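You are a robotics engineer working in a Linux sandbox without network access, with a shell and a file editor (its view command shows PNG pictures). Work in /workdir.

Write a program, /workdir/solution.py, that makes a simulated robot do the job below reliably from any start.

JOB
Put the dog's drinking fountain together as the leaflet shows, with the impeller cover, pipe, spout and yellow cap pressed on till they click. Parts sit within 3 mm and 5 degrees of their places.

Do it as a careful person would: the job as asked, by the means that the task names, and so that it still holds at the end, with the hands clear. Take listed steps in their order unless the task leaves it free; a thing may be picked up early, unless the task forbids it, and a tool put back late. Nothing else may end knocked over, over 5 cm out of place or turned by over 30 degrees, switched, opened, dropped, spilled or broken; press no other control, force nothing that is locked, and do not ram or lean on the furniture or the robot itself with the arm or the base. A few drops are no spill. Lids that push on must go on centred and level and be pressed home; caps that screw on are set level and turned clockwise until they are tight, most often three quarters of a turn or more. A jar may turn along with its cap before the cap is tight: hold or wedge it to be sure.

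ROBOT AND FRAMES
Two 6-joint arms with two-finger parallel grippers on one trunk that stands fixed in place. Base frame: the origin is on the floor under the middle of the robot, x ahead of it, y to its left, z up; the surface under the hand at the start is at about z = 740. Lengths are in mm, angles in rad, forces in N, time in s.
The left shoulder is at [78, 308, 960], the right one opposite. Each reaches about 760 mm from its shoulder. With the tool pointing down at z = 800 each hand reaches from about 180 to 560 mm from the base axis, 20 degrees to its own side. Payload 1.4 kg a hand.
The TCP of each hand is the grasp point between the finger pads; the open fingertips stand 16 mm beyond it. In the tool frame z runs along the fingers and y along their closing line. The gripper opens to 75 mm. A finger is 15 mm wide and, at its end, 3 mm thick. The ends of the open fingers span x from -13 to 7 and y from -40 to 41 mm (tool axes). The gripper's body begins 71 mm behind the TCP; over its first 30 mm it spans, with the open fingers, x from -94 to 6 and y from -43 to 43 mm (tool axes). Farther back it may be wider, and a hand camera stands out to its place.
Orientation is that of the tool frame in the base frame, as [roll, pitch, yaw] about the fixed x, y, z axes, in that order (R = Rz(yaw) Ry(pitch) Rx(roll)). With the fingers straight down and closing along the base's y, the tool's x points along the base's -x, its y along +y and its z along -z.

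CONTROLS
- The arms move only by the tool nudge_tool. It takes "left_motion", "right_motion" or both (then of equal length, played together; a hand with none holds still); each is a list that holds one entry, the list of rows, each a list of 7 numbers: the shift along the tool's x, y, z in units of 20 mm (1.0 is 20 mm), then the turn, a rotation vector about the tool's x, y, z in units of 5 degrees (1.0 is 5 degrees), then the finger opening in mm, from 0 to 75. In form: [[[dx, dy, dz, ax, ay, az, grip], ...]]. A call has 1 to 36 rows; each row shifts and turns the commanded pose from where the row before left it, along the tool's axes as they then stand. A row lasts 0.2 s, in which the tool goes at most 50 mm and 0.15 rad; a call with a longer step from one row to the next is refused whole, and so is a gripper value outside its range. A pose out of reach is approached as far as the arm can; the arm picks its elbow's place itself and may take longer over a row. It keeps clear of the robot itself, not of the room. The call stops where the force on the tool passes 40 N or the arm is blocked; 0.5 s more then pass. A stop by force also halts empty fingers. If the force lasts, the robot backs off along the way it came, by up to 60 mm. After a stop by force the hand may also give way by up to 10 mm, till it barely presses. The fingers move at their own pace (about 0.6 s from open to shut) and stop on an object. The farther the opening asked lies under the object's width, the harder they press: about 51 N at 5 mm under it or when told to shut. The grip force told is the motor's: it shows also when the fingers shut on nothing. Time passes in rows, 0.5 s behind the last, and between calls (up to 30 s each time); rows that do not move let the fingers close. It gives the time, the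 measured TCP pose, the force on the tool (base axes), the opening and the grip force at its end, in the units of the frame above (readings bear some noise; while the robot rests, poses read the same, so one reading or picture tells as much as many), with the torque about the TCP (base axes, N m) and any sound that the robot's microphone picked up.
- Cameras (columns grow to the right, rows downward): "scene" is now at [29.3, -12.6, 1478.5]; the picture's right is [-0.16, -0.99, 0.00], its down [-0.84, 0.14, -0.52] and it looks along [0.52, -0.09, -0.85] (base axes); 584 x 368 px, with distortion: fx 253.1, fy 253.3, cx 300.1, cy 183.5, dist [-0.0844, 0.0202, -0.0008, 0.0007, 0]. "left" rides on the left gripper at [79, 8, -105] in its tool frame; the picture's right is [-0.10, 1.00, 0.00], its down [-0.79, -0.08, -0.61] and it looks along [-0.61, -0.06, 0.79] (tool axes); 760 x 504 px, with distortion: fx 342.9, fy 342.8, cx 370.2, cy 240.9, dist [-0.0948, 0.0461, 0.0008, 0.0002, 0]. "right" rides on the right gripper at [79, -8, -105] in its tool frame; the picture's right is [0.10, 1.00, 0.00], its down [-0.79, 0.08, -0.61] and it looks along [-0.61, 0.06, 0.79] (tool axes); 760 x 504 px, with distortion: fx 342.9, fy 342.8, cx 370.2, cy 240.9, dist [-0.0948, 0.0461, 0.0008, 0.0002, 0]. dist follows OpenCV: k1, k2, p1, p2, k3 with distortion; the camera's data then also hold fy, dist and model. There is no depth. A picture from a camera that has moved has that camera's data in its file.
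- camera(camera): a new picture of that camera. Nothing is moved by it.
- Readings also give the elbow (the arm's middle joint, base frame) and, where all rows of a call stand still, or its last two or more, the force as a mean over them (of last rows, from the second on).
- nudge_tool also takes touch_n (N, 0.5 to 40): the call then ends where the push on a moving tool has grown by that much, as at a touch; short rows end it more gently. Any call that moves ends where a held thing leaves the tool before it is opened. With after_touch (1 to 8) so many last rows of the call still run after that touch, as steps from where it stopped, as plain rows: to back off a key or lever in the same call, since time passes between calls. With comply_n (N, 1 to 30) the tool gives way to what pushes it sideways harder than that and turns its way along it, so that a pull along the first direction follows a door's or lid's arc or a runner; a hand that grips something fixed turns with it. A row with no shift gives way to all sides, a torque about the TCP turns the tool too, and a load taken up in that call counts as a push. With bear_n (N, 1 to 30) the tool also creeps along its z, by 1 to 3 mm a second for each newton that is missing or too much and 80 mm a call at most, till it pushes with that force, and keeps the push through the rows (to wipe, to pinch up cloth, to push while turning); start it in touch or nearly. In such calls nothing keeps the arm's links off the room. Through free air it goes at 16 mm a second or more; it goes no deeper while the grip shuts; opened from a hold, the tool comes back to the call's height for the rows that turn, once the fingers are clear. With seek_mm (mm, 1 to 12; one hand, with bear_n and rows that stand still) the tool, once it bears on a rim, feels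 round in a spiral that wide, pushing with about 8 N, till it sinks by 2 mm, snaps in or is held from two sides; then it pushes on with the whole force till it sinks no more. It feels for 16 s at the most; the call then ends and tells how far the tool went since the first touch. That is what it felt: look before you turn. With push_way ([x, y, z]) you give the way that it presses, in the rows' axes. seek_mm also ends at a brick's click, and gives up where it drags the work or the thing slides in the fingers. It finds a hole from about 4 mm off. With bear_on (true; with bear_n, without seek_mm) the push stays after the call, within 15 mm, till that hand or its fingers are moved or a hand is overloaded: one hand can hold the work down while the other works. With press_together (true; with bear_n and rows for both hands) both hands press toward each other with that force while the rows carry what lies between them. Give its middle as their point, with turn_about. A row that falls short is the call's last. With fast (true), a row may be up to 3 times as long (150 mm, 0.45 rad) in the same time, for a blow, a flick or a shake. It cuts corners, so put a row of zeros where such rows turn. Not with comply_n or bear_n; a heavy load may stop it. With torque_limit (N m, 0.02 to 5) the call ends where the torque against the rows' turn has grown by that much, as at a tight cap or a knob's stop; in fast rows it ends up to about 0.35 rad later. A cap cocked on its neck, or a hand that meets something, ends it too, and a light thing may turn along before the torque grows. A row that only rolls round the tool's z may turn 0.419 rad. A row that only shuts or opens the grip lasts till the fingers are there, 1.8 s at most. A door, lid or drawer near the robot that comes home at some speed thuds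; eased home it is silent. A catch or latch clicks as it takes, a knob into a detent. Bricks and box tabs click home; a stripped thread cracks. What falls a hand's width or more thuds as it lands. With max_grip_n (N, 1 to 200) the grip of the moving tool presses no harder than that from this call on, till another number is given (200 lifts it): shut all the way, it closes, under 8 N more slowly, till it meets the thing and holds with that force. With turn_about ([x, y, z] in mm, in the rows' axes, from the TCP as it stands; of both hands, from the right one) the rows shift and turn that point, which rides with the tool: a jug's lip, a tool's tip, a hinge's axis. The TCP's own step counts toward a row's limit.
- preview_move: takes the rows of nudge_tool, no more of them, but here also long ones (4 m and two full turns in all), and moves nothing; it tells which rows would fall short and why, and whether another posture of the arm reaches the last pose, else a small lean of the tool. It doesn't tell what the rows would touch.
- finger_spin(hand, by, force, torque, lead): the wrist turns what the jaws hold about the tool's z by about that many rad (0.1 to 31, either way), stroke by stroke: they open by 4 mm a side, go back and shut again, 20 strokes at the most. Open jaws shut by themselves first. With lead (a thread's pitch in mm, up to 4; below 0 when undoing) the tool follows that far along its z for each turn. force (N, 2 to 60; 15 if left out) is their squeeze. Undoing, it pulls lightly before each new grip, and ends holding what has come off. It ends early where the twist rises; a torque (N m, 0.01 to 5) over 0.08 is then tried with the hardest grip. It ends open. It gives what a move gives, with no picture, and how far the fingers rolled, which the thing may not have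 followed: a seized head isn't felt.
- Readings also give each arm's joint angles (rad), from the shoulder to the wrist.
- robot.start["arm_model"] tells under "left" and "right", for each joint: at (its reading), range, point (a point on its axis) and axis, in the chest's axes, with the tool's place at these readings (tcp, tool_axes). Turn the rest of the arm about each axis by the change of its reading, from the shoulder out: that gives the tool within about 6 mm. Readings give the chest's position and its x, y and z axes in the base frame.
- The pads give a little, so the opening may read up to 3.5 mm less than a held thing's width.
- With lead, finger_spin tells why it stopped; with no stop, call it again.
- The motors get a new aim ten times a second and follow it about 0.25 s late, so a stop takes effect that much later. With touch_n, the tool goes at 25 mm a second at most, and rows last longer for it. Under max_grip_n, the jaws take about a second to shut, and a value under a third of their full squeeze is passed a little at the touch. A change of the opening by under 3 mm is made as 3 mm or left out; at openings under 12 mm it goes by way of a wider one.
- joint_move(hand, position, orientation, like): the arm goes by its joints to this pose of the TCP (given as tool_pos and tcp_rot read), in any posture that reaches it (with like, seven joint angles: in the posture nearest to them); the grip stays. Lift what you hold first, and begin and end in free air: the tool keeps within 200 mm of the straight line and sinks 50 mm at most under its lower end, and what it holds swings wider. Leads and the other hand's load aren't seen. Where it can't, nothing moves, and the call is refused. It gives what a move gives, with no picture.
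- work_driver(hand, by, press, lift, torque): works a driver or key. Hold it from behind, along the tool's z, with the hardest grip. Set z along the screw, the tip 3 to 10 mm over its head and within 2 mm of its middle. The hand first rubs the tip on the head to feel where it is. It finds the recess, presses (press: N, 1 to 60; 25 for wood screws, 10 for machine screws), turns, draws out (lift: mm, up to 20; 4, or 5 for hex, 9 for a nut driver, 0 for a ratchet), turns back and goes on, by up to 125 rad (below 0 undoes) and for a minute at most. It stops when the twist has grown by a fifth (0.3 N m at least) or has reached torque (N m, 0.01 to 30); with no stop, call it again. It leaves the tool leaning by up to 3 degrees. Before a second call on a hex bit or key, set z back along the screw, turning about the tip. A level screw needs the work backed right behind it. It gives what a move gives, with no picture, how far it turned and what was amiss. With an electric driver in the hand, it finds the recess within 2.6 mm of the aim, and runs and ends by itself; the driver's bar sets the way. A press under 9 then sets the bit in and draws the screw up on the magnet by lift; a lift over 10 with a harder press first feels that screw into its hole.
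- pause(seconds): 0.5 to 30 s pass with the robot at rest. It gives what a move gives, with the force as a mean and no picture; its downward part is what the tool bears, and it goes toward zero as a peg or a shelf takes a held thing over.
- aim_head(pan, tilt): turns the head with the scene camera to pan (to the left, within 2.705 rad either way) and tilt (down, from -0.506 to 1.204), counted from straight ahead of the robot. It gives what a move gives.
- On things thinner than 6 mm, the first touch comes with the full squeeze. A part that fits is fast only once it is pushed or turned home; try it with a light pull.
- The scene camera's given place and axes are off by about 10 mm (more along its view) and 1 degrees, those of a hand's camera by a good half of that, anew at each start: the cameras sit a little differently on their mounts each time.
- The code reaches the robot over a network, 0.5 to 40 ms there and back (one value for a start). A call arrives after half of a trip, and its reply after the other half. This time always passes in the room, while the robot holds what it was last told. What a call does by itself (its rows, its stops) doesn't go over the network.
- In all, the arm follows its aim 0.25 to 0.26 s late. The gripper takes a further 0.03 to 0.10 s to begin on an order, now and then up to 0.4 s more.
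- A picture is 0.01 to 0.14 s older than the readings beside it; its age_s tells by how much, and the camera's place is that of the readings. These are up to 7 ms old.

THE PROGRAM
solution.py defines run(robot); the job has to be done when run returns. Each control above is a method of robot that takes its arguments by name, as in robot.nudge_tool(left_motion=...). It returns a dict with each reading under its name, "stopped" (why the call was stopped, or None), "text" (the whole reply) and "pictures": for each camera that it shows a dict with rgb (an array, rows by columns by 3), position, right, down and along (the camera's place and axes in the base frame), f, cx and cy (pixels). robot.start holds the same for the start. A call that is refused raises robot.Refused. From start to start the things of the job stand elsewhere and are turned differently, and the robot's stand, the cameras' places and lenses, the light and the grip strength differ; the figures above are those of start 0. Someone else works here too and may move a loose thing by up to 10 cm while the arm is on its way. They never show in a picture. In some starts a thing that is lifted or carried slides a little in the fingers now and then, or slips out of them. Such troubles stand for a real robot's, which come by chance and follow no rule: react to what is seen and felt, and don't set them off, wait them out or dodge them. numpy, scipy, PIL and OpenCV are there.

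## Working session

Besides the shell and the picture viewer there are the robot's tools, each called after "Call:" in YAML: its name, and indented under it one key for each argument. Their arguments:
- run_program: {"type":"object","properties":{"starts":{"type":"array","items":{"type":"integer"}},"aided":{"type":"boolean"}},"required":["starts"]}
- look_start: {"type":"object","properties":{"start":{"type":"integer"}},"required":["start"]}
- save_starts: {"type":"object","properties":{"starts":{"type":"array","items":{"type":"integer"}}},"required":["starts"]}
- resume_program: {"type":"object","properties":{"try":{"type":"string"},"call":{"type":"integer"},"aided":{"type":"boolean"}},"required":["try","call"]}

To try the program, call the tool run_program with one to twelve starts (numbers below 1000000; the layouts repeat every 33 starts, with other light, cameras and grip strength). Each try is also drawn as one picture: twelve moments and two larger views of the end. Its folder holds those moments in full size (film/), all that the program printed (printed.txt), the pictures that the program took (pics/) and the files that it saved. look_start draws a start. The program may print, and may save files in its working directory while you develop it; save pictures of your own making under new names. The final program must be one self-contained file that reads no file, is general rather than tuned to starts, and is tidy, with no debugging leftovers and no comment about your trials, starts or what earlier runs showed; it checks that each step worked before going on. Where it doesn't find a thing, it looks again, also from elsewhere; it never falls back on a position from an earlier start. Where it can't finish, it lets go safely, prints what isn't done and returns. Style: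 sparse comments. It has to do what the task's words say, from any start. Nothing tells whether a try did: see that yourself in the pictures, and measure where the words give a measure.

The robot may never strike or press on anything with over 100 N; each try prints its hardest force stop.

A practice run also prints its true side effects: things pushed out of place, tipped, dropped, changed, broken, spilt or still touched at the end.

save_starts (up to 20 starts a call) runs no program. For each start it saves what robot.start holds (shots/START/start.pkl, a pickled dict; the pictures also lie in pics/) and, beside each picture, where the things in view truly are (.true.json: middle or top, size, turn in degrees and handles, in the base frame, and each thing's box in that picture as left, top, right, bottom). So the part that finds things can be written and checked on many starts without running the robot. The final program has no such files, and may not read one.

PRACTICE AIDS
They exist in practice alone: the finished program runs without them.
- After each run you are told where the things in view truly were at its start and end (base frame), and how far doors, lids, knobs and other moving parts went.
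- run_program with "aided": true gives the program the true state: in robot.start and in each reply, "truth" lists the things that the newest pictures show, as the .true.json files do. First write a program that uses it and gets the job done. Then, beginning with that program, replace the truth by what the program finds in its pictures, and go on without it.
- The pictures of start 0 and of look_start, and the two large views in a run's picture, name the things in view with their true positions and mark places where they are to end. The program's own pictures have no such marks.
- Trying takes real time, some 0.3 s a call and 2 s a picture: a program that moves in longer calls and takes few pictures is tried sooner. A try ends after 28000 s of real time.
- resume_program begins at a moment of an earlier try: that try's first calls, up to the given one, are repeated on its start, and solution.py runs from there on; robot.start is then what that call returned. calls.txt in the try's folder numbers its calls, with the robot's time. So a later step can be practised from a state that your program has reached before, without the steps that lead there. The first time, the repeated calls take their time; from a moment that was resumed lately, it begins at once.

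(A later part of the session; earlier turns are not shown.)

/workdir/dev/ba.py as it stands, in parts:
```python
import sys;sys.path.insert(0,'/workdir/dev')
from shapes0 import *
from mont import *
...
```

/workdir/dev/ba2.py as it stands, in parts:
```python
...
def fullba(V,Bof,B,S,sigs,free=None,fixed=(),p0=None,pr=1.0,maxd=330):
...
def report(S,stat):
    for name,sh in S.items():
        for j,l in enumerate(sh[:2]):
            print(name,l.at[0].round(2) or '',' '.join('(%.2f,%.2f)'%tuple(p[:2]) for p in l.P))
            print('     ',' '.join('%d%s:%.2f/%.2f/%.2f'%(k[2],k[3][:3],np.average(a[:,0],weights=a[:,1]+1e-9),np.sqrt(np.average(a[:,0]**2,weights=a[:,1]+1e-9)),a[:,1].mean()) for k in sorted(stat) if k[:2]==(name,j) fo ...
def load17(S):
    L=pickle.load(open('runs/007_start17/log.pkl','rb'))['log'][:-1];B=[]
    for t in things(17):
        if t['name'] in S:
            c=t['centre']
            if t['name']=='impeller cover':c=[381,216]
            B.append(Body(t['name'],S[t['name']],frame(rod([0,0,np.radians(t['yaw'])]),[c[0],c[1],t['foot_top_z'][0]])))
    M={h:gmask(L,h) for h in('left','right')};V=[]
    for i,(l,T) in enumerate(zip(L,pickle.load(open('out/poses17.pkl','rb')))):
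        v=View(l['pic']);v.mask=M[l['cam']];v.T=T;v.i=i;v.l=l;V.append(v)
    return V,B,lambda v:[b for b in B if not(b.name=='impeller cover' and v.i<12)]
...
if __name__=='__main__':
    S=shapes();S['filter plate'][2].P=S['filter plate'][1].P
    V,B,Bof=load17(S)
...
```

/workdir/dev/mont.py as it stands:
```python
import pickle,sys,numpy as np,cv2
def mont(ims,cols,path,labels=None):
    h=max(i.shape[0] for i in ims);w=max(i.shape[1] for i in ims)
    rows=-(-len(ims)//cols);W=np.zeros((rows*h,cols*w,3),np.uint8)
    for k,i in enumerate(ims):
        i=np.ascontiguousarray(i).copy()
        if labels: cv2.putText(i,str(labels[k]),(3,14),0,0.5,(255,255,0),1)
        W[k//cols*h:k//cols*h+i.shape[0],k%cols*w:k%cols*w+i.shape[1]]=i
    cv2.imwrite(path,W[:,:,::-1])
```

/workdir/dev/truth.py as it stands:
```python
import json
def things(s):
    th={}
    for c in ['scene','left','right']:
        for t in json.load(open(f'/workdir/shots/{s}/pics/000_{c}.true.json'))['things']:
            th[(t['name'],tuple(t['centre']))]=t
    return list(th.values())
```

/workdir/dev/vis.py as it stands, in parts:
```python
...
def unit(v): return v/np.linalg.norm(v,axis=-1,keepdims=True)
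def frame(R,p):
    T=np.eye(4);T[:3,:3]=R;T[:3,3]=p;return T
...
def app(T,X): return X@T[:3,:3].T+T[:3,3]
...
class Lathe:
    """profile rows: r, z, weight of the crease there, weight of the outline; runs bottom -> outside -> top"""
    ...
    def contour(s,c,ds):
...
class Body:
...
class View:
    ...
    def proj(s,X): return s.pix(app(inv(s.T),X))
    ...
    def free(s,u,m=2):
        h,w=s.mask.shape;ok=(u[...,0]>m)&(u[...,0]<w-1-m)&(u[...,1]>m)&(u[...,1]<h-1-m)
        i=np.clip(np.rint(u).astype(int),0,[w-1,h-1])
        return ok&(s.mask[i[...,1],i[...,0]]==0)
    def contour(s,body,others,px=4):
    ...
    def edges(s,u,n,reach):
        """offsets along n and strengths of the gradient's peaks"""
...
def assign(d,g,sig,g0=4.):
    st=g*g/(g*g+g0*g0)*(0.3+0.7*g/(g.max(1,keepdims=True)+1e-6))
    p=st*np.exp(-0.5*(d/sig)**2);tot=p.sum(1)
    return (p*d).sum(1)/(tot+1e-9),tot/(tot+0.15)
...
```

View /workdir/out/a.png

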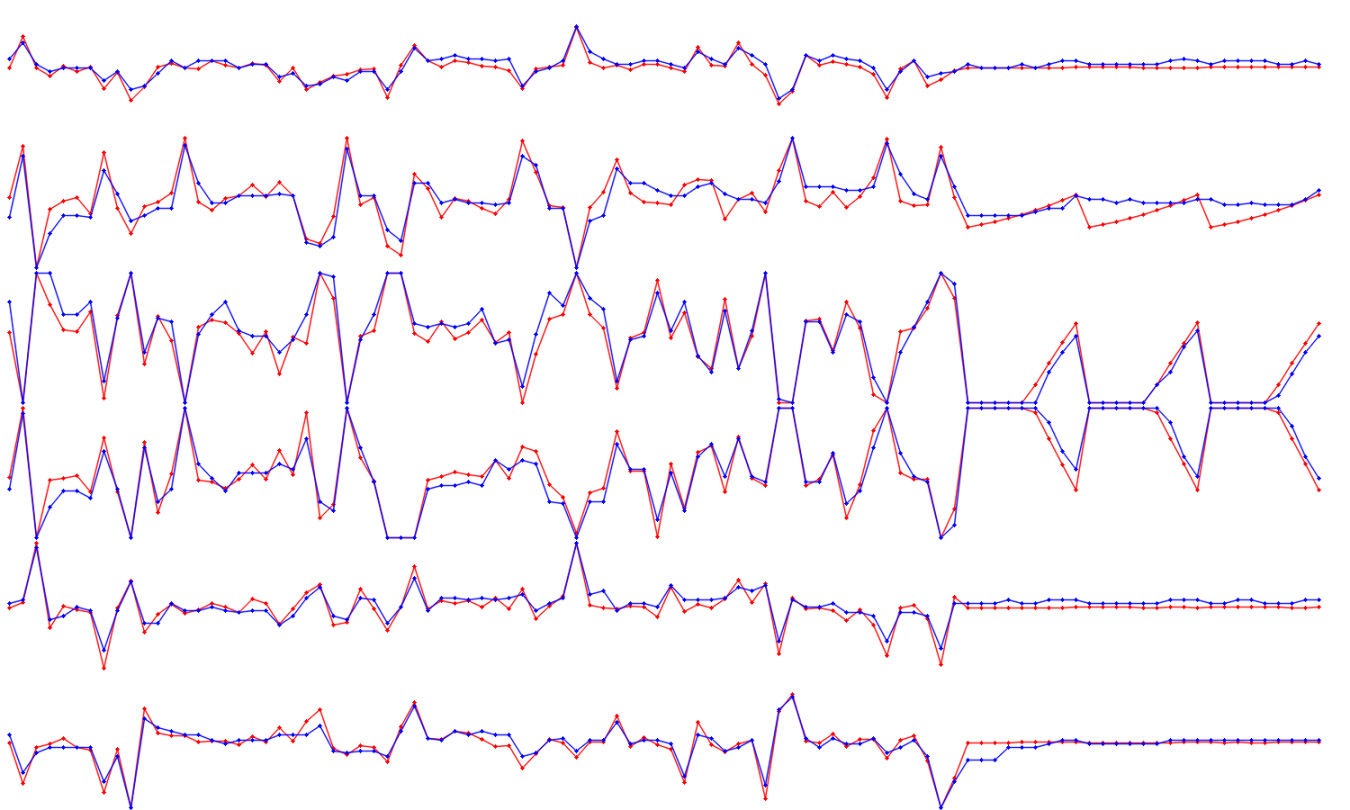

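```bash
cd /workdir
cat > dev/shapes1.py <<'E'
from vis import *
def shapes():
    seat=[(21.7,3,0,0),(24.7,3,.5,1),(24.7,8,1,1),(22.7,8,1,1),(21.7,7,1,1)]
    return {
'fountain basin':[Lathe([(0,0,0,0),(86,0,0,0),(88,2.5,0,1),(91,7,0,1),(93.5,35,0,1),(95.5,72,0,1),(95.5,90.5,0,1),(94.5,92,1,1),(91.5,92,1,1),(90,65,1,1),(83,65,1,1),(80,12,0,0),(76,7,0,0),(26.5,7,.5,1),(26.5,11.5,1,1),(23.5,11.5,1,1),(22.3,7,1,1),(0,7,0,0)])],
'pump motor':[Lathe([(0,0,0,0),(19.5,0,0,1),(20.5,1,1,1),(20.5,24,1,1),(12.6,24,1,1),(12.6,27,0,1),(11.8,28,1,1),(8,28,1,1),(8,10,0,0),(0,10,0,0)])],
'pump impeller':[Lathe([(0,0,0,0),(6.2,0,0,1),(7.2,1,1,1),(7.2,18,0,1),(11,18,1,1),(11,19.5,0,1),(10.5,19.6,0,0),(10.5,28,0,0),(0,28,0,0)])],
'impeller cover':[Lathe([(13,0,0,0),(16,0,0,0),(16.9,0.8,1,1),(16.9,18,1,1),(15.5,20,0,1),(5,20,1,1),(5,30,0,1),(4.3,31,1,1),(3,31,1,1),(3,17,0,0),(13,17,0,0)])],
'foam ring':[Lathe([(17.8,1,1,1),(19,0,0,0),(27,0,0,1),(28,1,1,1),(28,23,1,1),(27,24,0,1),(17.8,24,1,1)])],
'riser pipe':[Lathe([(5.7,0,1,1),(8,0,0,1),(8.75,1,1,1),(8.75,76,0,1),(8,77,1,1),(5.7,77,1,1)])],
'filter plate':[Lathe([(9.7,2,1,1),(12,0,0,0),(88,0,0,0),(89,1,0,1),(89,3,1,1),(15,3,1,1),(15,23,0,1),(14.2,24,1,1),(9.7,24,1,1)]),Lathe(seat,(52,0,0)),Lathe(seat,(-52,0,0))],
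'carbon filter':[Lathe([(0,0,0,0),(20,0,0,1),(21,1,1,1),(21,16.7,1,1),(19.3,18,0,1),(17.4,18,1,1),(0,18,0,0)])],
'drinking dish':[Lathe([(9.7,2,1,1),(12,0,0,0),(90,0,0,0),(97,5,0,1),(97,11.5,1,1),(93,11.5,0,0),(90,8,0,0),(17.8,8,1,1),(17.8,24.7,1,1),(17,26,0,1),(9.7,26,1,1)])],
'dome spout':[Lathe([(0,0,0,0),(25,0,0,1),(25.8,1,1,1),(25.8,10,0,1),(24.5,13.3,0,1),(21.5,16,0,1),(14.5,19,0,1),(4.6,19.5,1,1),(4.6,27,0,1),(4,28,1,1),(2.8,28,1,1),(2.8,19,0,0),(0,19,0,0)])],
'spout cap':[Lathe([(0,0,0,0),(10,0,0,1),(11,1,1,1),(11,11.7,0,1),(9,16,1,1),(0,16,0,0)])],
}
E
sed -i 's/from shapes0/from shapes1/' dev/ba.py
cat > dev/t8.py <<'E'
from ba2 import *
S=shapes();S['filter plate'][2].P=S['filter plate'][1].P
V,B,Bof=load17(S)
cov=[b for b in B if 'cover' in b.name][0];cov0=Body(cov.name,cov.shape,frame(np.eye(3),[434,237,749]));B2=B+[cov0]
def sup(v,b):
    E,u,n=v.contour(b,[b])
    return assign(*v.edges(u,n,5),2)[1].mean() if len(E)>10 else 0
print([(v.i,round(sup(v,cov0),2),round(sup(v,cov),2)) for v in V[:32]])
Bof=lambda v:[b for b in B2 if b is not(cov if v.i<25 else cov0)]
fixed={(n,i,1) for n,sh in S.items() for i,p in enumerate(sh[0].P) if p[1]==sh[0].P[:,1].max()}|{('filter plate',3,0)}
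fixed|={('filter plate',i,1) for i in()}
st=fullba(V,Bof,B2,S,[2,2,1.5,1.5,1.2,1,1,1,.8,.8,.7,.7],fixed=fixed,pr=3)
report(S,st)
pickle.dump([v.T for v in V],open('out/poses17.pkl','wb'))
pickle.dump((S,[b.T for b in B2]),open('out/S17.pkl','wb'))
def evid(b,r0,r1,z0,z1,at=np.zeros(3),px=16):
    r,z=np.meshgrid(np.arange(r0,r1,.25),np.arange(z1,z0,-.25));acc=np.zeros(r.shape);cnt=np.zeros(r.shape)+3
    for v in V:
        if np.linalg.norm(v.T[:3,3]-b.T[:3,3])>300:continue
        gx=cv2.Sobel(v.im,-1,1,0)/8;gy=cv2.Sobel(v.im,-1,0,1)/8
        for ph in np.arange(0,6.28,.13):
            X=app(b.T,at+np.stack([r*np.cos(ph),r*np.sin(ph),z],-1));u=v.proj(X);m=u.astype(np.float32)
            t=unit(v.proj(X[::len(X)//2][1,len(X[0])//2]+.01*b.T[:3,:3]@[-np.sin(ph),np.cos(ph),0])-u[::len(X)//2][1,len(X[0])//2])
            g=np.linalg.norm(cv2.remap(gx,m,None,1)*t[1]-cv2.remap(gy,m,None,1)*t[0],axis=2);ok=v.free(u)
            acc+=ok*g/(g+4);cnt+=ok
    e=acc/cnt;e=(e-e.min())/(e.max()-e.min());im=cv2.applyColorMap((e*255).astype(np.uint8),cv2.COLORMAP_VIRIDIS)[...,::-1]
    im=cv2.resize(im,None,fx=px/4,fy=px/4,interpolation=cv2.INTER_CUBIC)
    for l in b.shape:
        if np.allclose(l.at,at):cv2.polylines(im,[np.c_[(l.P[:,0]-r0+.125)*px,(z1-l.P[:,1]+.125)*px].astype(np.int32)],True,(255,0,0),1,cv2.LINE_AA)
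    return im
N={b.name.split()[-1]:b for b in B}
mont([evid(N['basin'],76,101,76,101),evid(N['basin'],74,99,52,77),evid(N['basin'],12,37,-3,22),evid(N['plate'],76,101,-10,15),evid(N['plate'],3,28,0,27),evid(N['plate'],10,35,-6,19,S['filter plate'][1].at),evid(N['dish'],78,103,-5,20),evid(N['dish'],3,28,2,29)],4,'out/a.png')
E
time python3 dev/t8.py
```

```text
[(0, 0, 0), (1, 0, 0), (2, 0, 0), (3, 0, 0), (4, 0, 0), (5, np.float64(0.86), np.float64(0.64)), (6, np.float64(0.84), np.float64(0.67)), (7, np.float64(0.85), np.float64(0.71)), (8, 0, 0), (9, np.float64(0.86), np.float64(0.58)), (10, np.float64(0.83), np.float64(0.6)), (11, np.float64(0.83), np.float64(0.67)), (12, np.float64(0.84), np.float64(0.62)), (13, np.float64(0.85), np.float64(0.57)), (14, np.float64(0.81), 0), (15, np.float64(0.79), 0), (16, 0, 0), (17, np.float64(0.87), np.float64(0.67)), (18, 0, np.float64(0.68)), (19, 0, np.float64(0.74)), (20, 0, 0), (21, np.float64(0.86), np.float64(0.58)), (22, np.float64(0.82), np.float64(0.58)), (23, np.float64(0.82), np.float64(0.68)), (24, 0, np.float64(0.53)), (25, np.float64(0.87), np.float64(0.52)), (26, np.float64(0.76), np.float64(0.52)), (27, np.float64(0.77), np.float64(0.57)), (28, np.float64(0.57), np.float64(0.86)), (29, 0, 0), (30, 0, 0), (31, 0, 0)]
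fountain basin  (0.00,0.00) (86.00,0.00) (87.65,2.95) (90.11,6.02) (93.99,31.56) (95.72,77.45) (95.72,90.03) (94.45,92.00) (91.37,92.00) (89.87,65.85) (82.90,65.85) (80.00,12.00) (76.00,9.56) (25.97,9.56) (25.97,12.38) (23.63,12.38) (22.87,6.78) (0.00,6.78)
      3sid:-0.09/0.36/0.83 3sil:0.01/0.29/0.86 4sid:-0.00/0.46/0.78 4sil:-0.08/0.36/0.83 5sid:-0.01/0.44/0.76 6sil:-0.09/0.55/0.68 7cre:-0.03/0.44/0.74 7sil:0.09/0.41/0.77 8cre:0.00/0.44/0.70 8sil:-0.05/0.39/0.79 9cre:-0.01/0.47/0.72 10cre:-0.01/0.46/0.69 10sil:0.08/0.43/0.68 13cre:0.07/0.63/0.70 14cre:-0.03/0.69/0.66 14sil:-0.09/0.62/0.69 15cre:0.11/0.74/0.65 15sil:-0.05/0.70/0.65 16cre:0.05/0.74/0.63
pump motor  (0.00,0.00) (19.91,0.00) (20.34,0.38) (20.34,23.66) (12.45,23.66) (12.45,25.96) (11.54,28.00) (8.87,28.00) (8.87,10.00) (0.00,10.00)
      2sid:-0.01/0.64/0.70 2sil:-0.08/0.53/0.73 3cre:0.38/0.71/0.66 3sil:0.10/0.47/0.81 4cre:-0.01/0.41/0.75 5sil:-0.04/0.44/0.71 6cre:0.04/0.37/0.77 6sil:0.03/0.45/0.66 7cre:-0.00/0.36/0.72 7sil:-0.01/0.52/0.75
pump impeller  (0.00,0.00) (6.52,0.00) (7.18,0.63) (7.18,18.10) (11.11,18.10) (11.11,20.01) (10.50,19.60) (10.50,28.00) (0.00,28.00)
      2sid:-0.06/0.40/0.82 2sil:0.05/0.44/0.74 4sil:0.06/0.43/0.81 5sil:-0.16/0.52/0.76
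impeller cover  (13.00,0.00) (16.00,0.00) (16.67,-0.29) (16.67,18.36) (15.10,18.90) (5.25,18.90) (5.25,29.89) (3.21,31.00) (3.20,31.00) (3.20,17.00) (13.00,17.00)
      2sid:0.08/0.58/0.68 2sil:-0.04/0.41/0.76 3cre:0.01/0.80/0.47 3sil:0.29/0.64/0.61 5cre:0.04/0.42/0.65 5sid:-0.09/0.50/0.65 6sil:0.03/0.51/0.60 7cre:-0.00/0.43/0.71 8cre:-0.05/0.47/0.72 8sil:0.04/0.35/0.73
foam ring  (17.68,1.76) (19.00,0.00) (27.09,0.00) (27.92,0.86) (27.92,22.93) (26.96,24.00) (17.68,24.00)
      0sil:-0.15/0.35/0.80 3cre:-0.11/0.33/0.84 3sid:-0.01/0.27/0.85 3sil:0.04/0.23/0.86 4cre:-0.02/0.32/0.84 4sil:0.04/0.22/0.85 5sil:0.01/0.21/0.86 6cre:0.01/0.17/0.87 6sil:0.05/0.25/0.86
riser pipe  (6.73,0.00) (8.22,0.00) (8.81,-0.07) (8.81,75.09) (7.00,77.00) (6.73,77.00)
      2sid:0.03/0.38/0.80 2sil:-0.03/0.42/0.76 3sil:0.05/0.43/0.81 4cre:-0.00/0.58/0.72 5cre:-0.27/0.64/0.69 5sil:-0.10/0.51/0.79
filter plate  (9.61,2.32) (12.00,0.00) (88.00,0.00) (89.00,3.28) (89.00,3.84) (14.96,3.84) (14.96,22.82) (14.01,24.00) (9.61,24.00)
      0sil:-0.03/0.31/0.76 3sil:-0.05/0.35/0.83 4cre:-0.01/0.31/0.84 4sil:0.02/0.28/0.83 5cre:0.06/0.25/0.82 5sid:0.07/0.36/0.83 6sil:-0.07/0.30/0.82 7cre:-0.01/0.41/0.78 7sil:0.09/0.41/0.62 8cre:0.06/0.19/0.86 8sil:-0.02/0.22/0.86
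filter plate 51.95 (21.53,3.49) (24.43,3.49) (24.43,9.41) (22.70,9.41) (21.53,7.74)
      1sid:-0.00/0.39/0.81 2cre:-0.02/0.28/0.84 2sil:0.06/0.47/0.74 3cre:-0.30/0.63/0.69 3sil:-0.08/0.46/0.77 4cre:-0.02/0.30/0.85 4sil:-0.08/0.55/0.76
carbon filter  (0.00,0.00) (19.97,0.00) (20.94,1.01) (20.94,16.66) (19.52,18.00) (17.40,18.00) (0.00,18.00)
      1sil:0.01/0.46/0.79 2cre:-0.03/0.40/0.78 2sid:0.03/0.44/0.79 2sil:0.08/0.40/0.74 3cre:-0.09/0.39/0.76 3sil:-0.03/0.38/0.80 4sil:-0.03/0.46/0.80 5cre:-0.01/0.35/0.80
drinking dish  (9.78,6.89) (12.00,0.00) (90.00,0.00) (97.13,5.93) (97.13,11.86) (93.00,11.86) (90.00,8.17) (17.89,8.17) (17.89,24.65) (17.07,26.00) (9.78,26.00)
      3sil:0.14/0.44/0.78 4cre:-0.06/0.19/0.86 4sil:0.00/0.35/0.83 7cre:-0.07/0.35/0.79 7sid:0.02/0.46/0.76 8cre:-0.03/0.25/0.83 8sil:0.12/0.54/0.76 9sil:0.01/0.26/0.81 10cre:-0.03/0.35/0.85 10sil:0.13/0.32/0.85
dome spout  (0.00,0.00) (24.61,0.00) (25.80,0.72) (25.80,10.30) (23.71,14.82) (21.79,15.97) (14.56,19.54) (4.83,19.94) (4.83,26.49) (2.86,28.00) (2.85,28.00) (2.85,19.00) (0.00,19.00)
      2sid:-0.07/0.30/0.85 2sil:0.02/0.33/0.83 3sid:-0.07/0.24/0.86 3sil:0.05/0.28/0.86 4sil:0.02/0.28/0.86 7cre:-0.01/0.25/0.86 7sid:-0.00/0.38/0.80 8sil:-0.03/0.54/0.73 9cre:0.03/0.29/0.85 10cre:-0.11/0.36/0.83 10sil:0.10/0.23/0.86
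spout cap  (0.00,0.00) (9.95,0.00) (10.90,0.68) (10.90,11.84) (8.99,16.00) (0.00,16.00)
      2sid:-0.07/0.25/0.86 2sil:0.04/0.27/0.85 3sid:-0.06/0.33/0.85 3sil:0.03/0.32/0.85 4cre:-0.20/0.48/0.80 4sil:0.47/0.57/0.81
real	0m35.534s
user	0m35.723s
sys	0m0.410s
```

View /workdir/out/a.png

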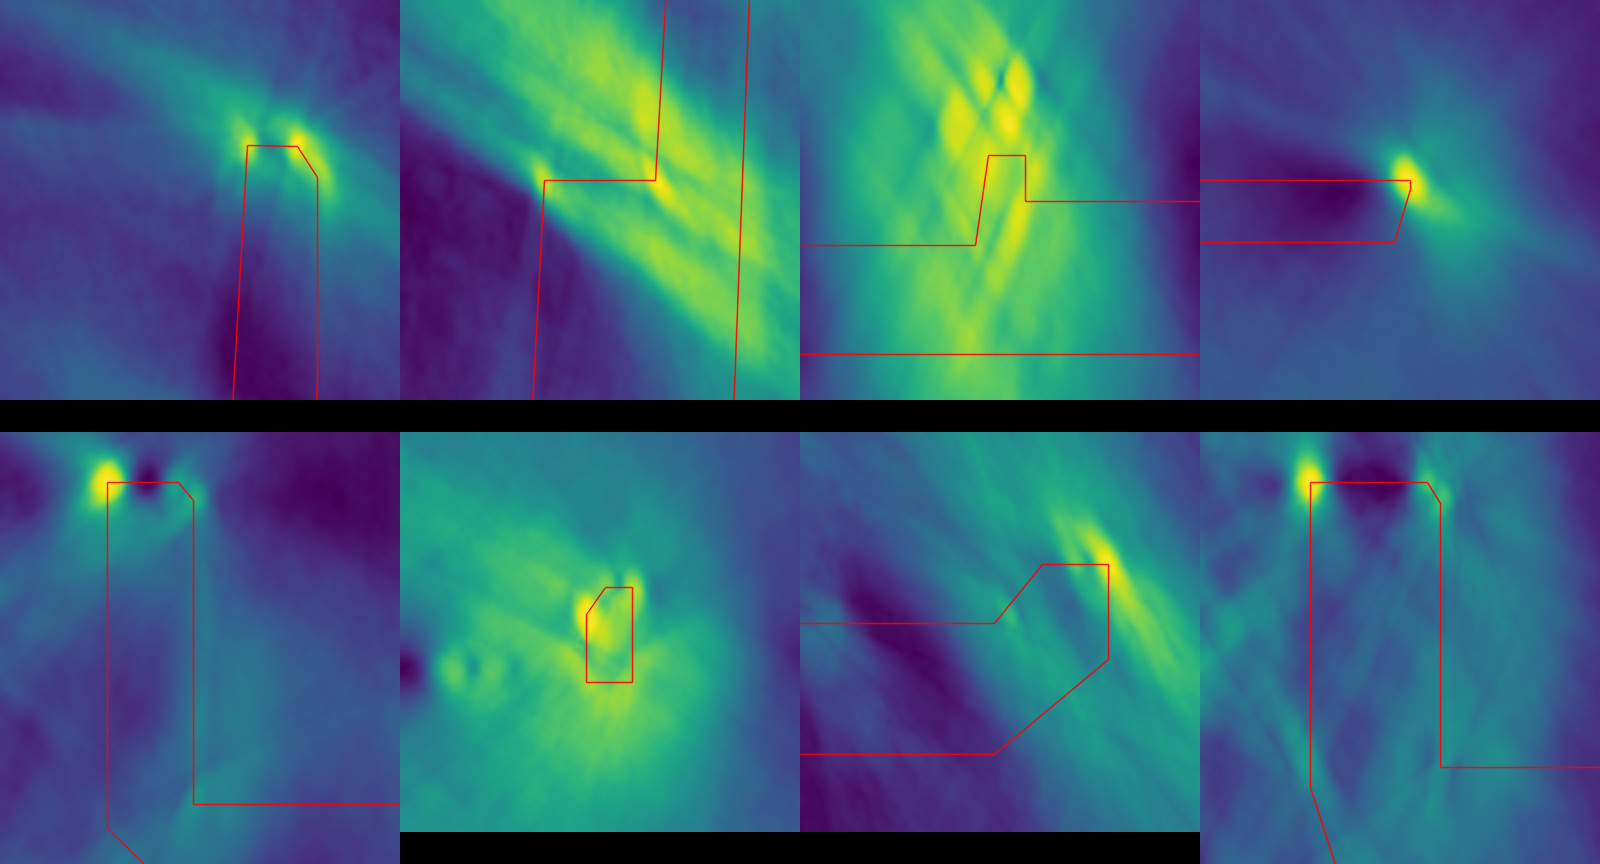

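```bash
cd /workdir; ls; ls dev dev/../out 2>/dev/null; cat dev/kin.py; cat dev/base.py
```

```text
dev
out
pics
runs
shots
solution.py
start0
dev:
__pycache__
ba.py
ba2.py
base.py
e1.py
e2.py
e3.py
e4.py
head.py
kin.py
layouts.py
layouts2.py
mk.sh
mont.py
shapes0.py
shapes1.py
t1.py
t2.py
t3.py
t4.py
t5.py
t6.py
t7.py
t8.py
truth.py
vis.py

dev/../out:
S17.pkl
a.png
leaf.png
leaf2.png
poses17.pkl
scenes0.png
scenes1.png
scenes2.png
import numpy as np
from scipy.spatial.transform import Rotation as Rot
import cv2
J=[0,1,3,4,5,6]
def rod(v): return cv2.Rodrigues(np.asarray(v,float))[0]
def rotvec(R): return Rot.from_matrix(R).as_rotvec()
class Kin:
    def __init__(s,start,h):
        m=start['arm_model'][h]
        C=np.array(start['chest axes'],float).T; c=np.array(start['chest position'],float)
        s.at=np.array(m['at'])[J]; s.lim=np.array(m['range'])[J]
        s.pt=np.array(m['point'])[J]@C.T+c; s.ax=np.array(m['axis'])[J]@C.T
        s.ax/=np.linalg.norm(s.ax,axis=1)[:,None]
        s.p=C@np.array(m['tcp'])+c
        u,_,v=np.linalg.svd(C@np.array(m['tool_axes']).T); s.R=u@v
    def fk(s,q,jac=False):
        R=np.eye(3);t=np.zeros(3);A=[];P=[]
        for i in range(6):
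            A.append(R@s.ax[i]);P.append(R@s.pt[i]+t)
            Ri=rod(s.ax[i]*(q[i]-s.at[i]))
            t=t+R@(s.pt[i]-Ri@s.pt[i]);R=R@Ri
        p=R@s.p+t
        if jac:
            A=np.array(A);return p,R@s.R,np.vstack([np.cross(A,p-np.array(P)).T,A.T])
        return p,R@s.R
    def ik(s,p,R,q0=None,margin=0.0):
        q=s.at.copy() if q0 is None else q0.copy()
        W=np.array([1,1,1,200,200,200.])
        for it in range(60):
            p0,R0,Jm=s.fk(q,True)
            e=np.r_[p-p0,rotvec(R@R0.T)]*W
            if np.linalg.norm(e)<0.05:break
            Jw=Jm*W[:,None]
            dq=np.linalg.solve(Jw.T@Jw+30*np.eye(6),Jw.T@e)
            dq*=min(1,0.4/abs(dq).max())
            q=np.clip(q+dq,s.lim[:,0]+margin,s.lim[:,1]-margin)
        return q,np.linalg.norm(e)
DOWN=np.diag([-1.,1,-1])
def orient(yaw,pitch): return rod([0,0,yaw])@rod([0,-pitch,0])@DOWN
def pose(r,h):
    return np.array(r[h+'_tool_pos'],float), Rot.from_euler('xyz',r[h+'_tcp_rot']).as_matrix()
def rows_to(p0,R0,p1,R1,grip,step=40,astep=0.13,nmin=1):
    rv=rotvec(R0.T@R1)
    n=int(max(nmin,np.ceil(np.linalg.norm(p1-p0)/step),np.ceil(np.linalg.norm(rv)/astep)))
    rows=[];R=R0
    for i in range(n):
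        d=R.T@(p1-p0)/n
        rows.append([*(d/20),*(rv/n/np.radians(5)),grip])
        R=R@rod(rv/n)
    return [[float(x) for x in r] for r in rows]
class Bot:
    def __init__(s,robot):
        s.robot=robot;s.r=robot.start;s.log=[];s.g={'left':75,'right':75}
        s.kin={h:Kin(robot.start,h) for h in('left','right')}
    def go(s,h,p1,R1=None,g=None,step=40,nmin=1,**kw):
        p,R=pose(s.r,h)
        if g is not None:s.g[h]=g
        s.r=s.robot.nudge_tool(**{h+'_motion':[rows_to(p,R,np.array(p1,float),R if R1 is None else R1,s.g[h],step,nmin=nmin)]},**kw)
        return s.r
    def rel(s,h,d,w=(0,0,0),n=1,hold=0,g=None,**kw):
        p,R=pose(s.r,h)
        if g is not None:s.g[h]=g
        rows=[[*map(float,R.T@np.array(d,float)/20/n),*map(float,R.T@np.array(w,float)/5/n),s.g[h]]]*n+[[0,0,0,0,0,0,s.g[h]]]*hold
        s.r=s.robot.nudge_tool(**{h+'_motion':[rows]},**kw)
        return s.r
    def shot(s,h,tag=''):
        c=s.robot.camera(camera=h)
        s.log.append(dict(tag=tag,cam=h,pic=c['pictures'][h],r={k:v for k,v in s.r.items() if k not in('pictures','truth')},truth=c.get('truth')))
    def save(s):
        pickle.dump(dict(start=s.robot.start,log=s.log),open('log.pkl','wb'))
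class Bot2(Bot):
    def __init__(s,robot):
        super().__init__(robot)
        s.cmd={h:pose(s.r,h) for h in('left','right')}
    def to(s,h,p1,R1=None,g=None,step=40,nmin=1,**kw):
        p,R=s.cmd[h]
        if g is not None:s.g[h]=g
        R1=R if R1 is None else R1;p1=np.array(p1,float)
        s.r=s.robot.nudge_tool(**{h+'_motion':[rows_to(p,R,p1,R1,s.g[h],step,nmin=nmin)]},**kw)
        s.cmd[h]=(p1,R1)
        pm,Rm=pose(s.r,h)
        if s.r['stopped'] or np.linalg.norm(pm-p1)>12:
            print('off',pm-p1,s.r['stopped']);s.cmd[h]=(pm,Rm)
        return s.r
def heading(h,p):
    return np.arctan2(p[1]-(300 if h=='left' else -300),p[0]-60)
```

```bash
cd /workdir; cat dev/vis.py; cat dev/shapes1.py; cat dev/truth.py; cat dev/head.py; cat dev/mk.sh
```

```text
import numpy as np, cv2
from scipy.spatial.transform import Rotation as Rot
def rod(v): return cv2.Rodrigues(np.asarray(v,float))[0]
def rotvec(R): return Rot.from_matrix(R).as_rotvec()
def unit(v): return v/np.linalg.norm(v,axis=-1,keepdims=True)
def frame(R,p):
    T=np.eye(4);T[:3,:3]=R;T[:3,3]=p;return T
def inv(T): return frame(T[:3,:3].T,-T[:3,:3].T@T[:3,3])
def app(T,X): return X@T[:3,:3].T+T[:3,3]
def ortho(R):
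    u,_,v=np.linalg.svd(R);return u@v

class Lathe:
    """profile rows: r, z, weight of the crease there, weight of the outline; runs bottom -> outside -> top"""
    def __init__(s,prof,at=(0,0,0)):
        s.P=np.array(prof,float);s.at=np.array(at,float);s.prep()
    def prep(s):
        s.a=s.P[:,:2];s.b=np.roll(s.a,-1,0);d=s.b-s.a
        s.len=np.linalg.norm(d,axis=1);s.n=np.c_[d[:,1],-d[:,0]]/s.len[:,None]
        dp=np.roll(d,1,0);s.convex=dp[:,0]*d[:,1]-dp[:,1]*d[:,0]>0
    def contour(s,c,ds):
        c=c-s.at;rho=np.hypot(c[0],c[1])+1e-9;p0=np.arctan2(c[1],c[0])
        out=[]
        lim=s.n[:,0]*s.a[:,0]-s.n[:,1]*(c[2]-s.a[:,1])
        for i,(r,z,wc,ws) in enumerate(s.P):
            if r>0:
                ph=np.linspace(-np.pi,np.pi,int(np.clip(2*np.pi*r/ds,12,160)),endpoint=False)
                f1=s.n[i-1,0]*rho*np.cos(ph)>lim[i-1];f2=s.n[i,0]*rho*np.cos(ph)>lim[i]
                sil=(f1!=f2)&s.convex[i]
                w=np.where(sil,ws,np.where(f1&f2,wc,0));k=w>0;ph=ph[k]+p0;o=np.ones(len(ph))
                out.append(np.c_[r*np.cos(ph),r*np.sin(ph),z*o,-np.sin(ph),np.cos(ph),0*o,w[k],i*o,0*o,sil[k]])
            ws=min(ws,s.P[(i+1)%len(s.P),3])
            if s.n[i,0]>1e-3 and ws>0 and abs(lim[i])<s.n[i,0]*rho:
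                m=int(s.len[i]/ds+0.5)
                if m:
                    f=(np.arange(m)+.5)/m;q=s.a[i]+f[:,None]*(s.b[i]-s.a[i]);o=np.ones(m)
                    for sg in(-1,1):
                        ph=p0+sg*np.arccos(lim[i]/(s.n[i,0]*rho));cs,sn=np.cos(ph),np.sin(ph)
                        out.append(np.c_[q[:,0]*cs,q[:,0]*sn,q[:,1],-s.n[i,1]*cs*o,-s.n[i,1]*sn*o,s.n[i,0]*o,ws*o,i*o,f,o])
        out=np.vstack(out);out[:,:3]+=s.at
        return out
    def hit(s,c,X):
        """smallest ray parameter from c to X at which the solid is met"""
        c=c-s.at;D=X-s.at-c
        A=(D[:,0]**2+D[:,1]**2)[:,None];B=(D[:,0]*c[0]+D[:,1]*c[1])[:,None];C=c[0]**2+c[1]**2;dz=D[:,2:3]
        nr,nz=s.n.T;k=nr*s.a[:,0]+nz*(s.a[:,1]-c[2])
        a=nr**2*A-(nz*dz)**2;b=nr**2*B+k*nz*dz;cc=nr**2*C-k**2
        disc=b*b-a*cc;flat=abs(nr)<1e-6
        disc=np.where(flat,0,disc)
        best=np.full(len(X),np.inf)
        with np.errstate(all='ignore'):
            sq=np.sqrt(disc)
            for t in((-b+sq)/a,(-b-sq)/a):
                r=np.sqrt(A*t*t+2*B*t+C)-s.a[:,0];z=c[2]+t*dz-s.a[:,1]
                u=-nz*r+nr*z
                ok=(t>0)&(u>=0)&(u<=s.len)&(abs(nr*r+nz*z)<1e-3)&(flat|(disc>1e-7*b*b))
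                best=np.minimum(best,np.where(ok,t,np.inf).min(1))
        return best

class Body:
    def __init__(s,name,shape,T): s.name=name;s.shape=shape;s.T=T

class View:
    def __init__(s,pic):
        s.rgb=pic['rgb'];s.im=cv2.GaussianBlur(s.rgb.astype(np.float32),(0,0),0.6)
        s.f=np.array([pic['f'],pic['fy']]);s.c=np.array([pic['cx'],pic['cy']]);s.k=pic['dist']
        s.T0=frame(ortho(np.c_[pic['right'],pic['down'],pic['along']]),pic['position']);s.T=s.T0.copy()
        s.mask=np.zeros(s.rgb.shape[:2],np.uint8)
    def pix(s,Y):
        z=np.maximum(Y[...,2],1);x=Y[...,0]/z;y=Y[...,1]/z;r=np.minimum(x*x+y*y,3);k1,k2,p1,p2,_=s.k;g=1+k1*r+k2*r*r
        return np.stack([x*g+2*p1*x*y+p2*(r+2*x*x),y*g+p1*(r+2*y*y)+2*p2*x*y],-1)*s.f+s.c
    def proj(s,X): return s.pix(app(inv(s.T),X))
    def rays(s,u):
        K=np.array([[s.f[0],0,s.c[0]],[0,s.f[1],s.c[1]],[0,0,1]])
        x=cv2.undistortPointsIter(np.array(u,float).reshape(-1,1,2),K,np.array(s.k),None,None,(3,20,1e-6))[:,0]
        return np.c_[x,np.ones(len(x))]
    def free(s,u,m=2):
        h,w=s.mask.shape;ok=(u[...,0]>m)&(u[...,0]<w-1-m)&(u[...,1]>m)&(u[...,1]<h-1-m)
        i=np.clip(np.rint(u).astype(int),0,[w-1,h-1])
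        return ok&(s.mask[i[...,1],i[...,0]]==0)
    def contour(s,body,others,px=4):
        c=app(inv(body.T),s.T[:3,3]);ds=px*np.linalg.norm(c)/s.f[0]
        E=np.vstack([np.c_[e,np.full(len(e),j)] for j,l in enumerate(body.shape) for e in [l.contour(c,ds)]])
        X=app(body.T,E[:,:3]);ok=s.free(s.proj(X))
        E=E[ok];X=X[ok];d=np.linalg.norm(X-s.T[:3,3],axis=1);ok=np.ones(len(X),bool)
        for b in {body,*others}:
            Ti=inv(b.T);cb=app(Ti,s.T[:3,3]);Xb=app(Ti,X)
            for l in b.shape: ok&=(1-l.hit(cb,Xb))*d<0.3
        E=E[ok];X=X[ok]
        u=s.proj(X);t=s.proj(X+0.01*E[:,3:6]@body.T[:3,:3].T)-u;t=t/(np.linalg.norm(t,axis=1)[:,None]+1e-12)
        return E,u,np.c_[t[:,1],-t[:,0]]
    def edges(s,u,n,reach):
        """offsets along n and strengths of the gradient's peaks"""
        st=0.5;o=np.arange(-reach-1,reach+1.01,st);t=np.c_[-n[:,1],n[:,0]]
        pr=0
        for a in(-1.2,0,1.2):
            m=(u[:,None]+o[:,None]*n[:,None]+a*t[:,None]).astype(np.float32)
            pr=pr+cv2.remap(s.im,m,None,cv2.INTER_CUBIC,borderMode=cv2.BORDER_REPLICATE)/3
        g=np.linalg.norm(pr[:,2:]-pr[:,:-2],axis=2)/(2*st)
        l,c,r=g[:,:-2],g[:,1:-1],g[:,2:]
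        off=o[2:-2]+st*0.5*(l-r)/np.minimum(l-2*c+r,-1e-6)
        w=np.where((c>l)&(c>=r),c,0)
        k=np.argsort(-w,axis=1)[:,:5]
        return np.clip(np.take_along_axis(off,k,1),-reach,reach),np.take_along_axis(w,k,1)
    def grad(s,X,n):
        """d(n.pixel)/dX in the world"""
        return np.stack([((s.proj(X+0.01*e)-s.proj(X))*n).sum(1)/0.01 for e in np.eye(3)],1)

def assign(d,g,sig,g0=4.):
    st=g*g/(g*g+g0*g0)*(0.3+0.7*g/(g.max(1,keepdims=True)+1e-6))
    p=st*np.exp(-0.5*(d/sig)**2);tot=p.sum(1)
    return (p*d).sum(1)/(tot+1e-9),tot/(tot+0.15)
def draw(v,bodies,f=1,box=None,col=(255,0,0)):
    im=v.rgb
    x0,y0,x1,y1=box or(0,0,im.shape[1],im.shape[0])
    M=np.array([[f,0,(0.5-x0)*f-0.5],[0,f,(0.5-y0)*f-0.5]])
    im=cv2.warpAffine(im,M,(int((x1-x0)*f),int((y1-y0)*f)),flags=cv2.INTER_CUBIC)
    for b in bodies:
        E,u,n=v.contour(b,bodies,4)
        for p in u@M[:,:2].T+M[:,2]: cv2.circle(im,(int(p[0]*16),int(p[1]*16)),14,col,-1,cv2.LINE_AA,4)
    return np.ascontiguousarray(im[::-1,::-1])
from vis import *
def shapes():
    seat=[(21.7,3,0,0),(24.7,3,.5,1),(24.7,8,1,1),(22.7,8,1,1),(21.7,7,1,1)]
    return {
'fountain basin':[Lathe([(0,0,0,0),(86,0,0,0),(88,2.5,0,1),(91,7,0,1),(93.5,35,0,1),(95.5,72,0,1),(95.5,90.5,0,1),(94.5,92,1,1),(91.5,92,1,1),(90,65,1,1),(83,65,1,1),(80,12,0,0),(76,7,0,0),(26.5,7,.5,1),(26.5,11.5,1,1),(23.5,11.5,1,1),(22.3,7,1,1),(0,7,0,0)])],
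'pump motor':[Lathe([(0,0,0,0),(19.5,0,0,1),(20.5,1,1,1),(20.5,24,1,1),(12.6,24,1,1),(12.6,27,0,1),(11.8,28,1,1),(8,28,1,1),(8,10,0,0),(0,10,0,0)])],
'pump impeller':[Lathe([(0,0,0,0),(6.2,0,0,1),(7.2,1,1,1),(7.2,18,0,1),(11,18,1,1),(11,19.5,0,1),(10.5,19.6,0,0),(10.5,28,0,0),(0,28,0,0)])],
'impeller cover':[Lathe([(13,0,0,0),(16,0,0,0),(16.9,0.8,1,1),(16.9,18,1,1),(15.5,20,0,1),(5,20,1,1),(5,30,0,1),(4.3,31,1,1),(3,31,1,1),(3,17,0,0),(13,17,0,0)])],
'foam ring':[Lathe([(17.8,1,1,1),(19,0,0,0),(27,0,0,1),(28,1,1,1),(28,23,1,1),(27,24,0,1),(17.8,24,1,1)])],
'riser pipe':[Lathe([(5.7,0,1,1),(8,0,0,1),(8.75,1,1,1),(8.75,76,0,1),(8,77,1,1),(5.7,77,1,1)])],
'filter plate':[Lathe([(9.7,2,1,1),(12,0,0,0),(88,0,0,0),(89,1,0,1),(89,3,1,1),(15,3,1,1),(15,23,0,1),(14.2,24,1,1),(9.7,24,1,1)]),Lathe(seat,(52,0,0)),Lathe(seat,(-52,0,0))],
'carbon filter':[Lathe([(0,0,0,0),(20,0,0,1),(21,1,1,1),(21,16.7,1,1),(19.3,18,0,1),(17.4,18,1,1),(0,18,0,0)])],
'drinking dish':[Lathe([(9.7,2,1,1),(12,0,0,0),(90,0,0,0),(97,5,0,1),(97,11.5,1,1),(93,11.5,0,0),(90,8,0,0),(17.8,8,1,1),(17.8,24.7,1,1),(17,26,0,1),(9.7,26,1,1)])],
'dome spout':[Lathe([(0,0,0,0),(25,0,0,1),(25.8,1,1,1),(25.8,10,0,1),(24.5,13.3,0,1),(21.5,16,0,1),(14.5,19,0,1),(4.6,19.5,1,1),(4.6,27,0,1),(4,28,1,1),(2.8,28,1,1),(2.8,19,0,0),(0,19,0,0)])],
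'spout cap':[Lathe([(0,0,0,0),(10,0,0,1),(11,1,1,1),(11,11.7,0,1),(9,16,1,1),(0,16,0,0)])],
}
import json
def things(s):
    th={}
    for c in ['scene','left','right']:
        for t in json.load(open(f'/workdir/shots/{s}/pics/000_{c}.true.json'))['things']:
            th[(t['name'],tuple(t['centre']))]=t
    return list(th.values())
import numpy as np, pickle, cv2, os, sys
from scipy.spatial.transform import Rotation as Rot
np.set_printoptions(suppress=True,precision=2,linewidth=200)
#!/bin/bash
cd /workdir; cat dev/head.py dev/kin.py dev/base.py dev/$1.py > solution.py
```

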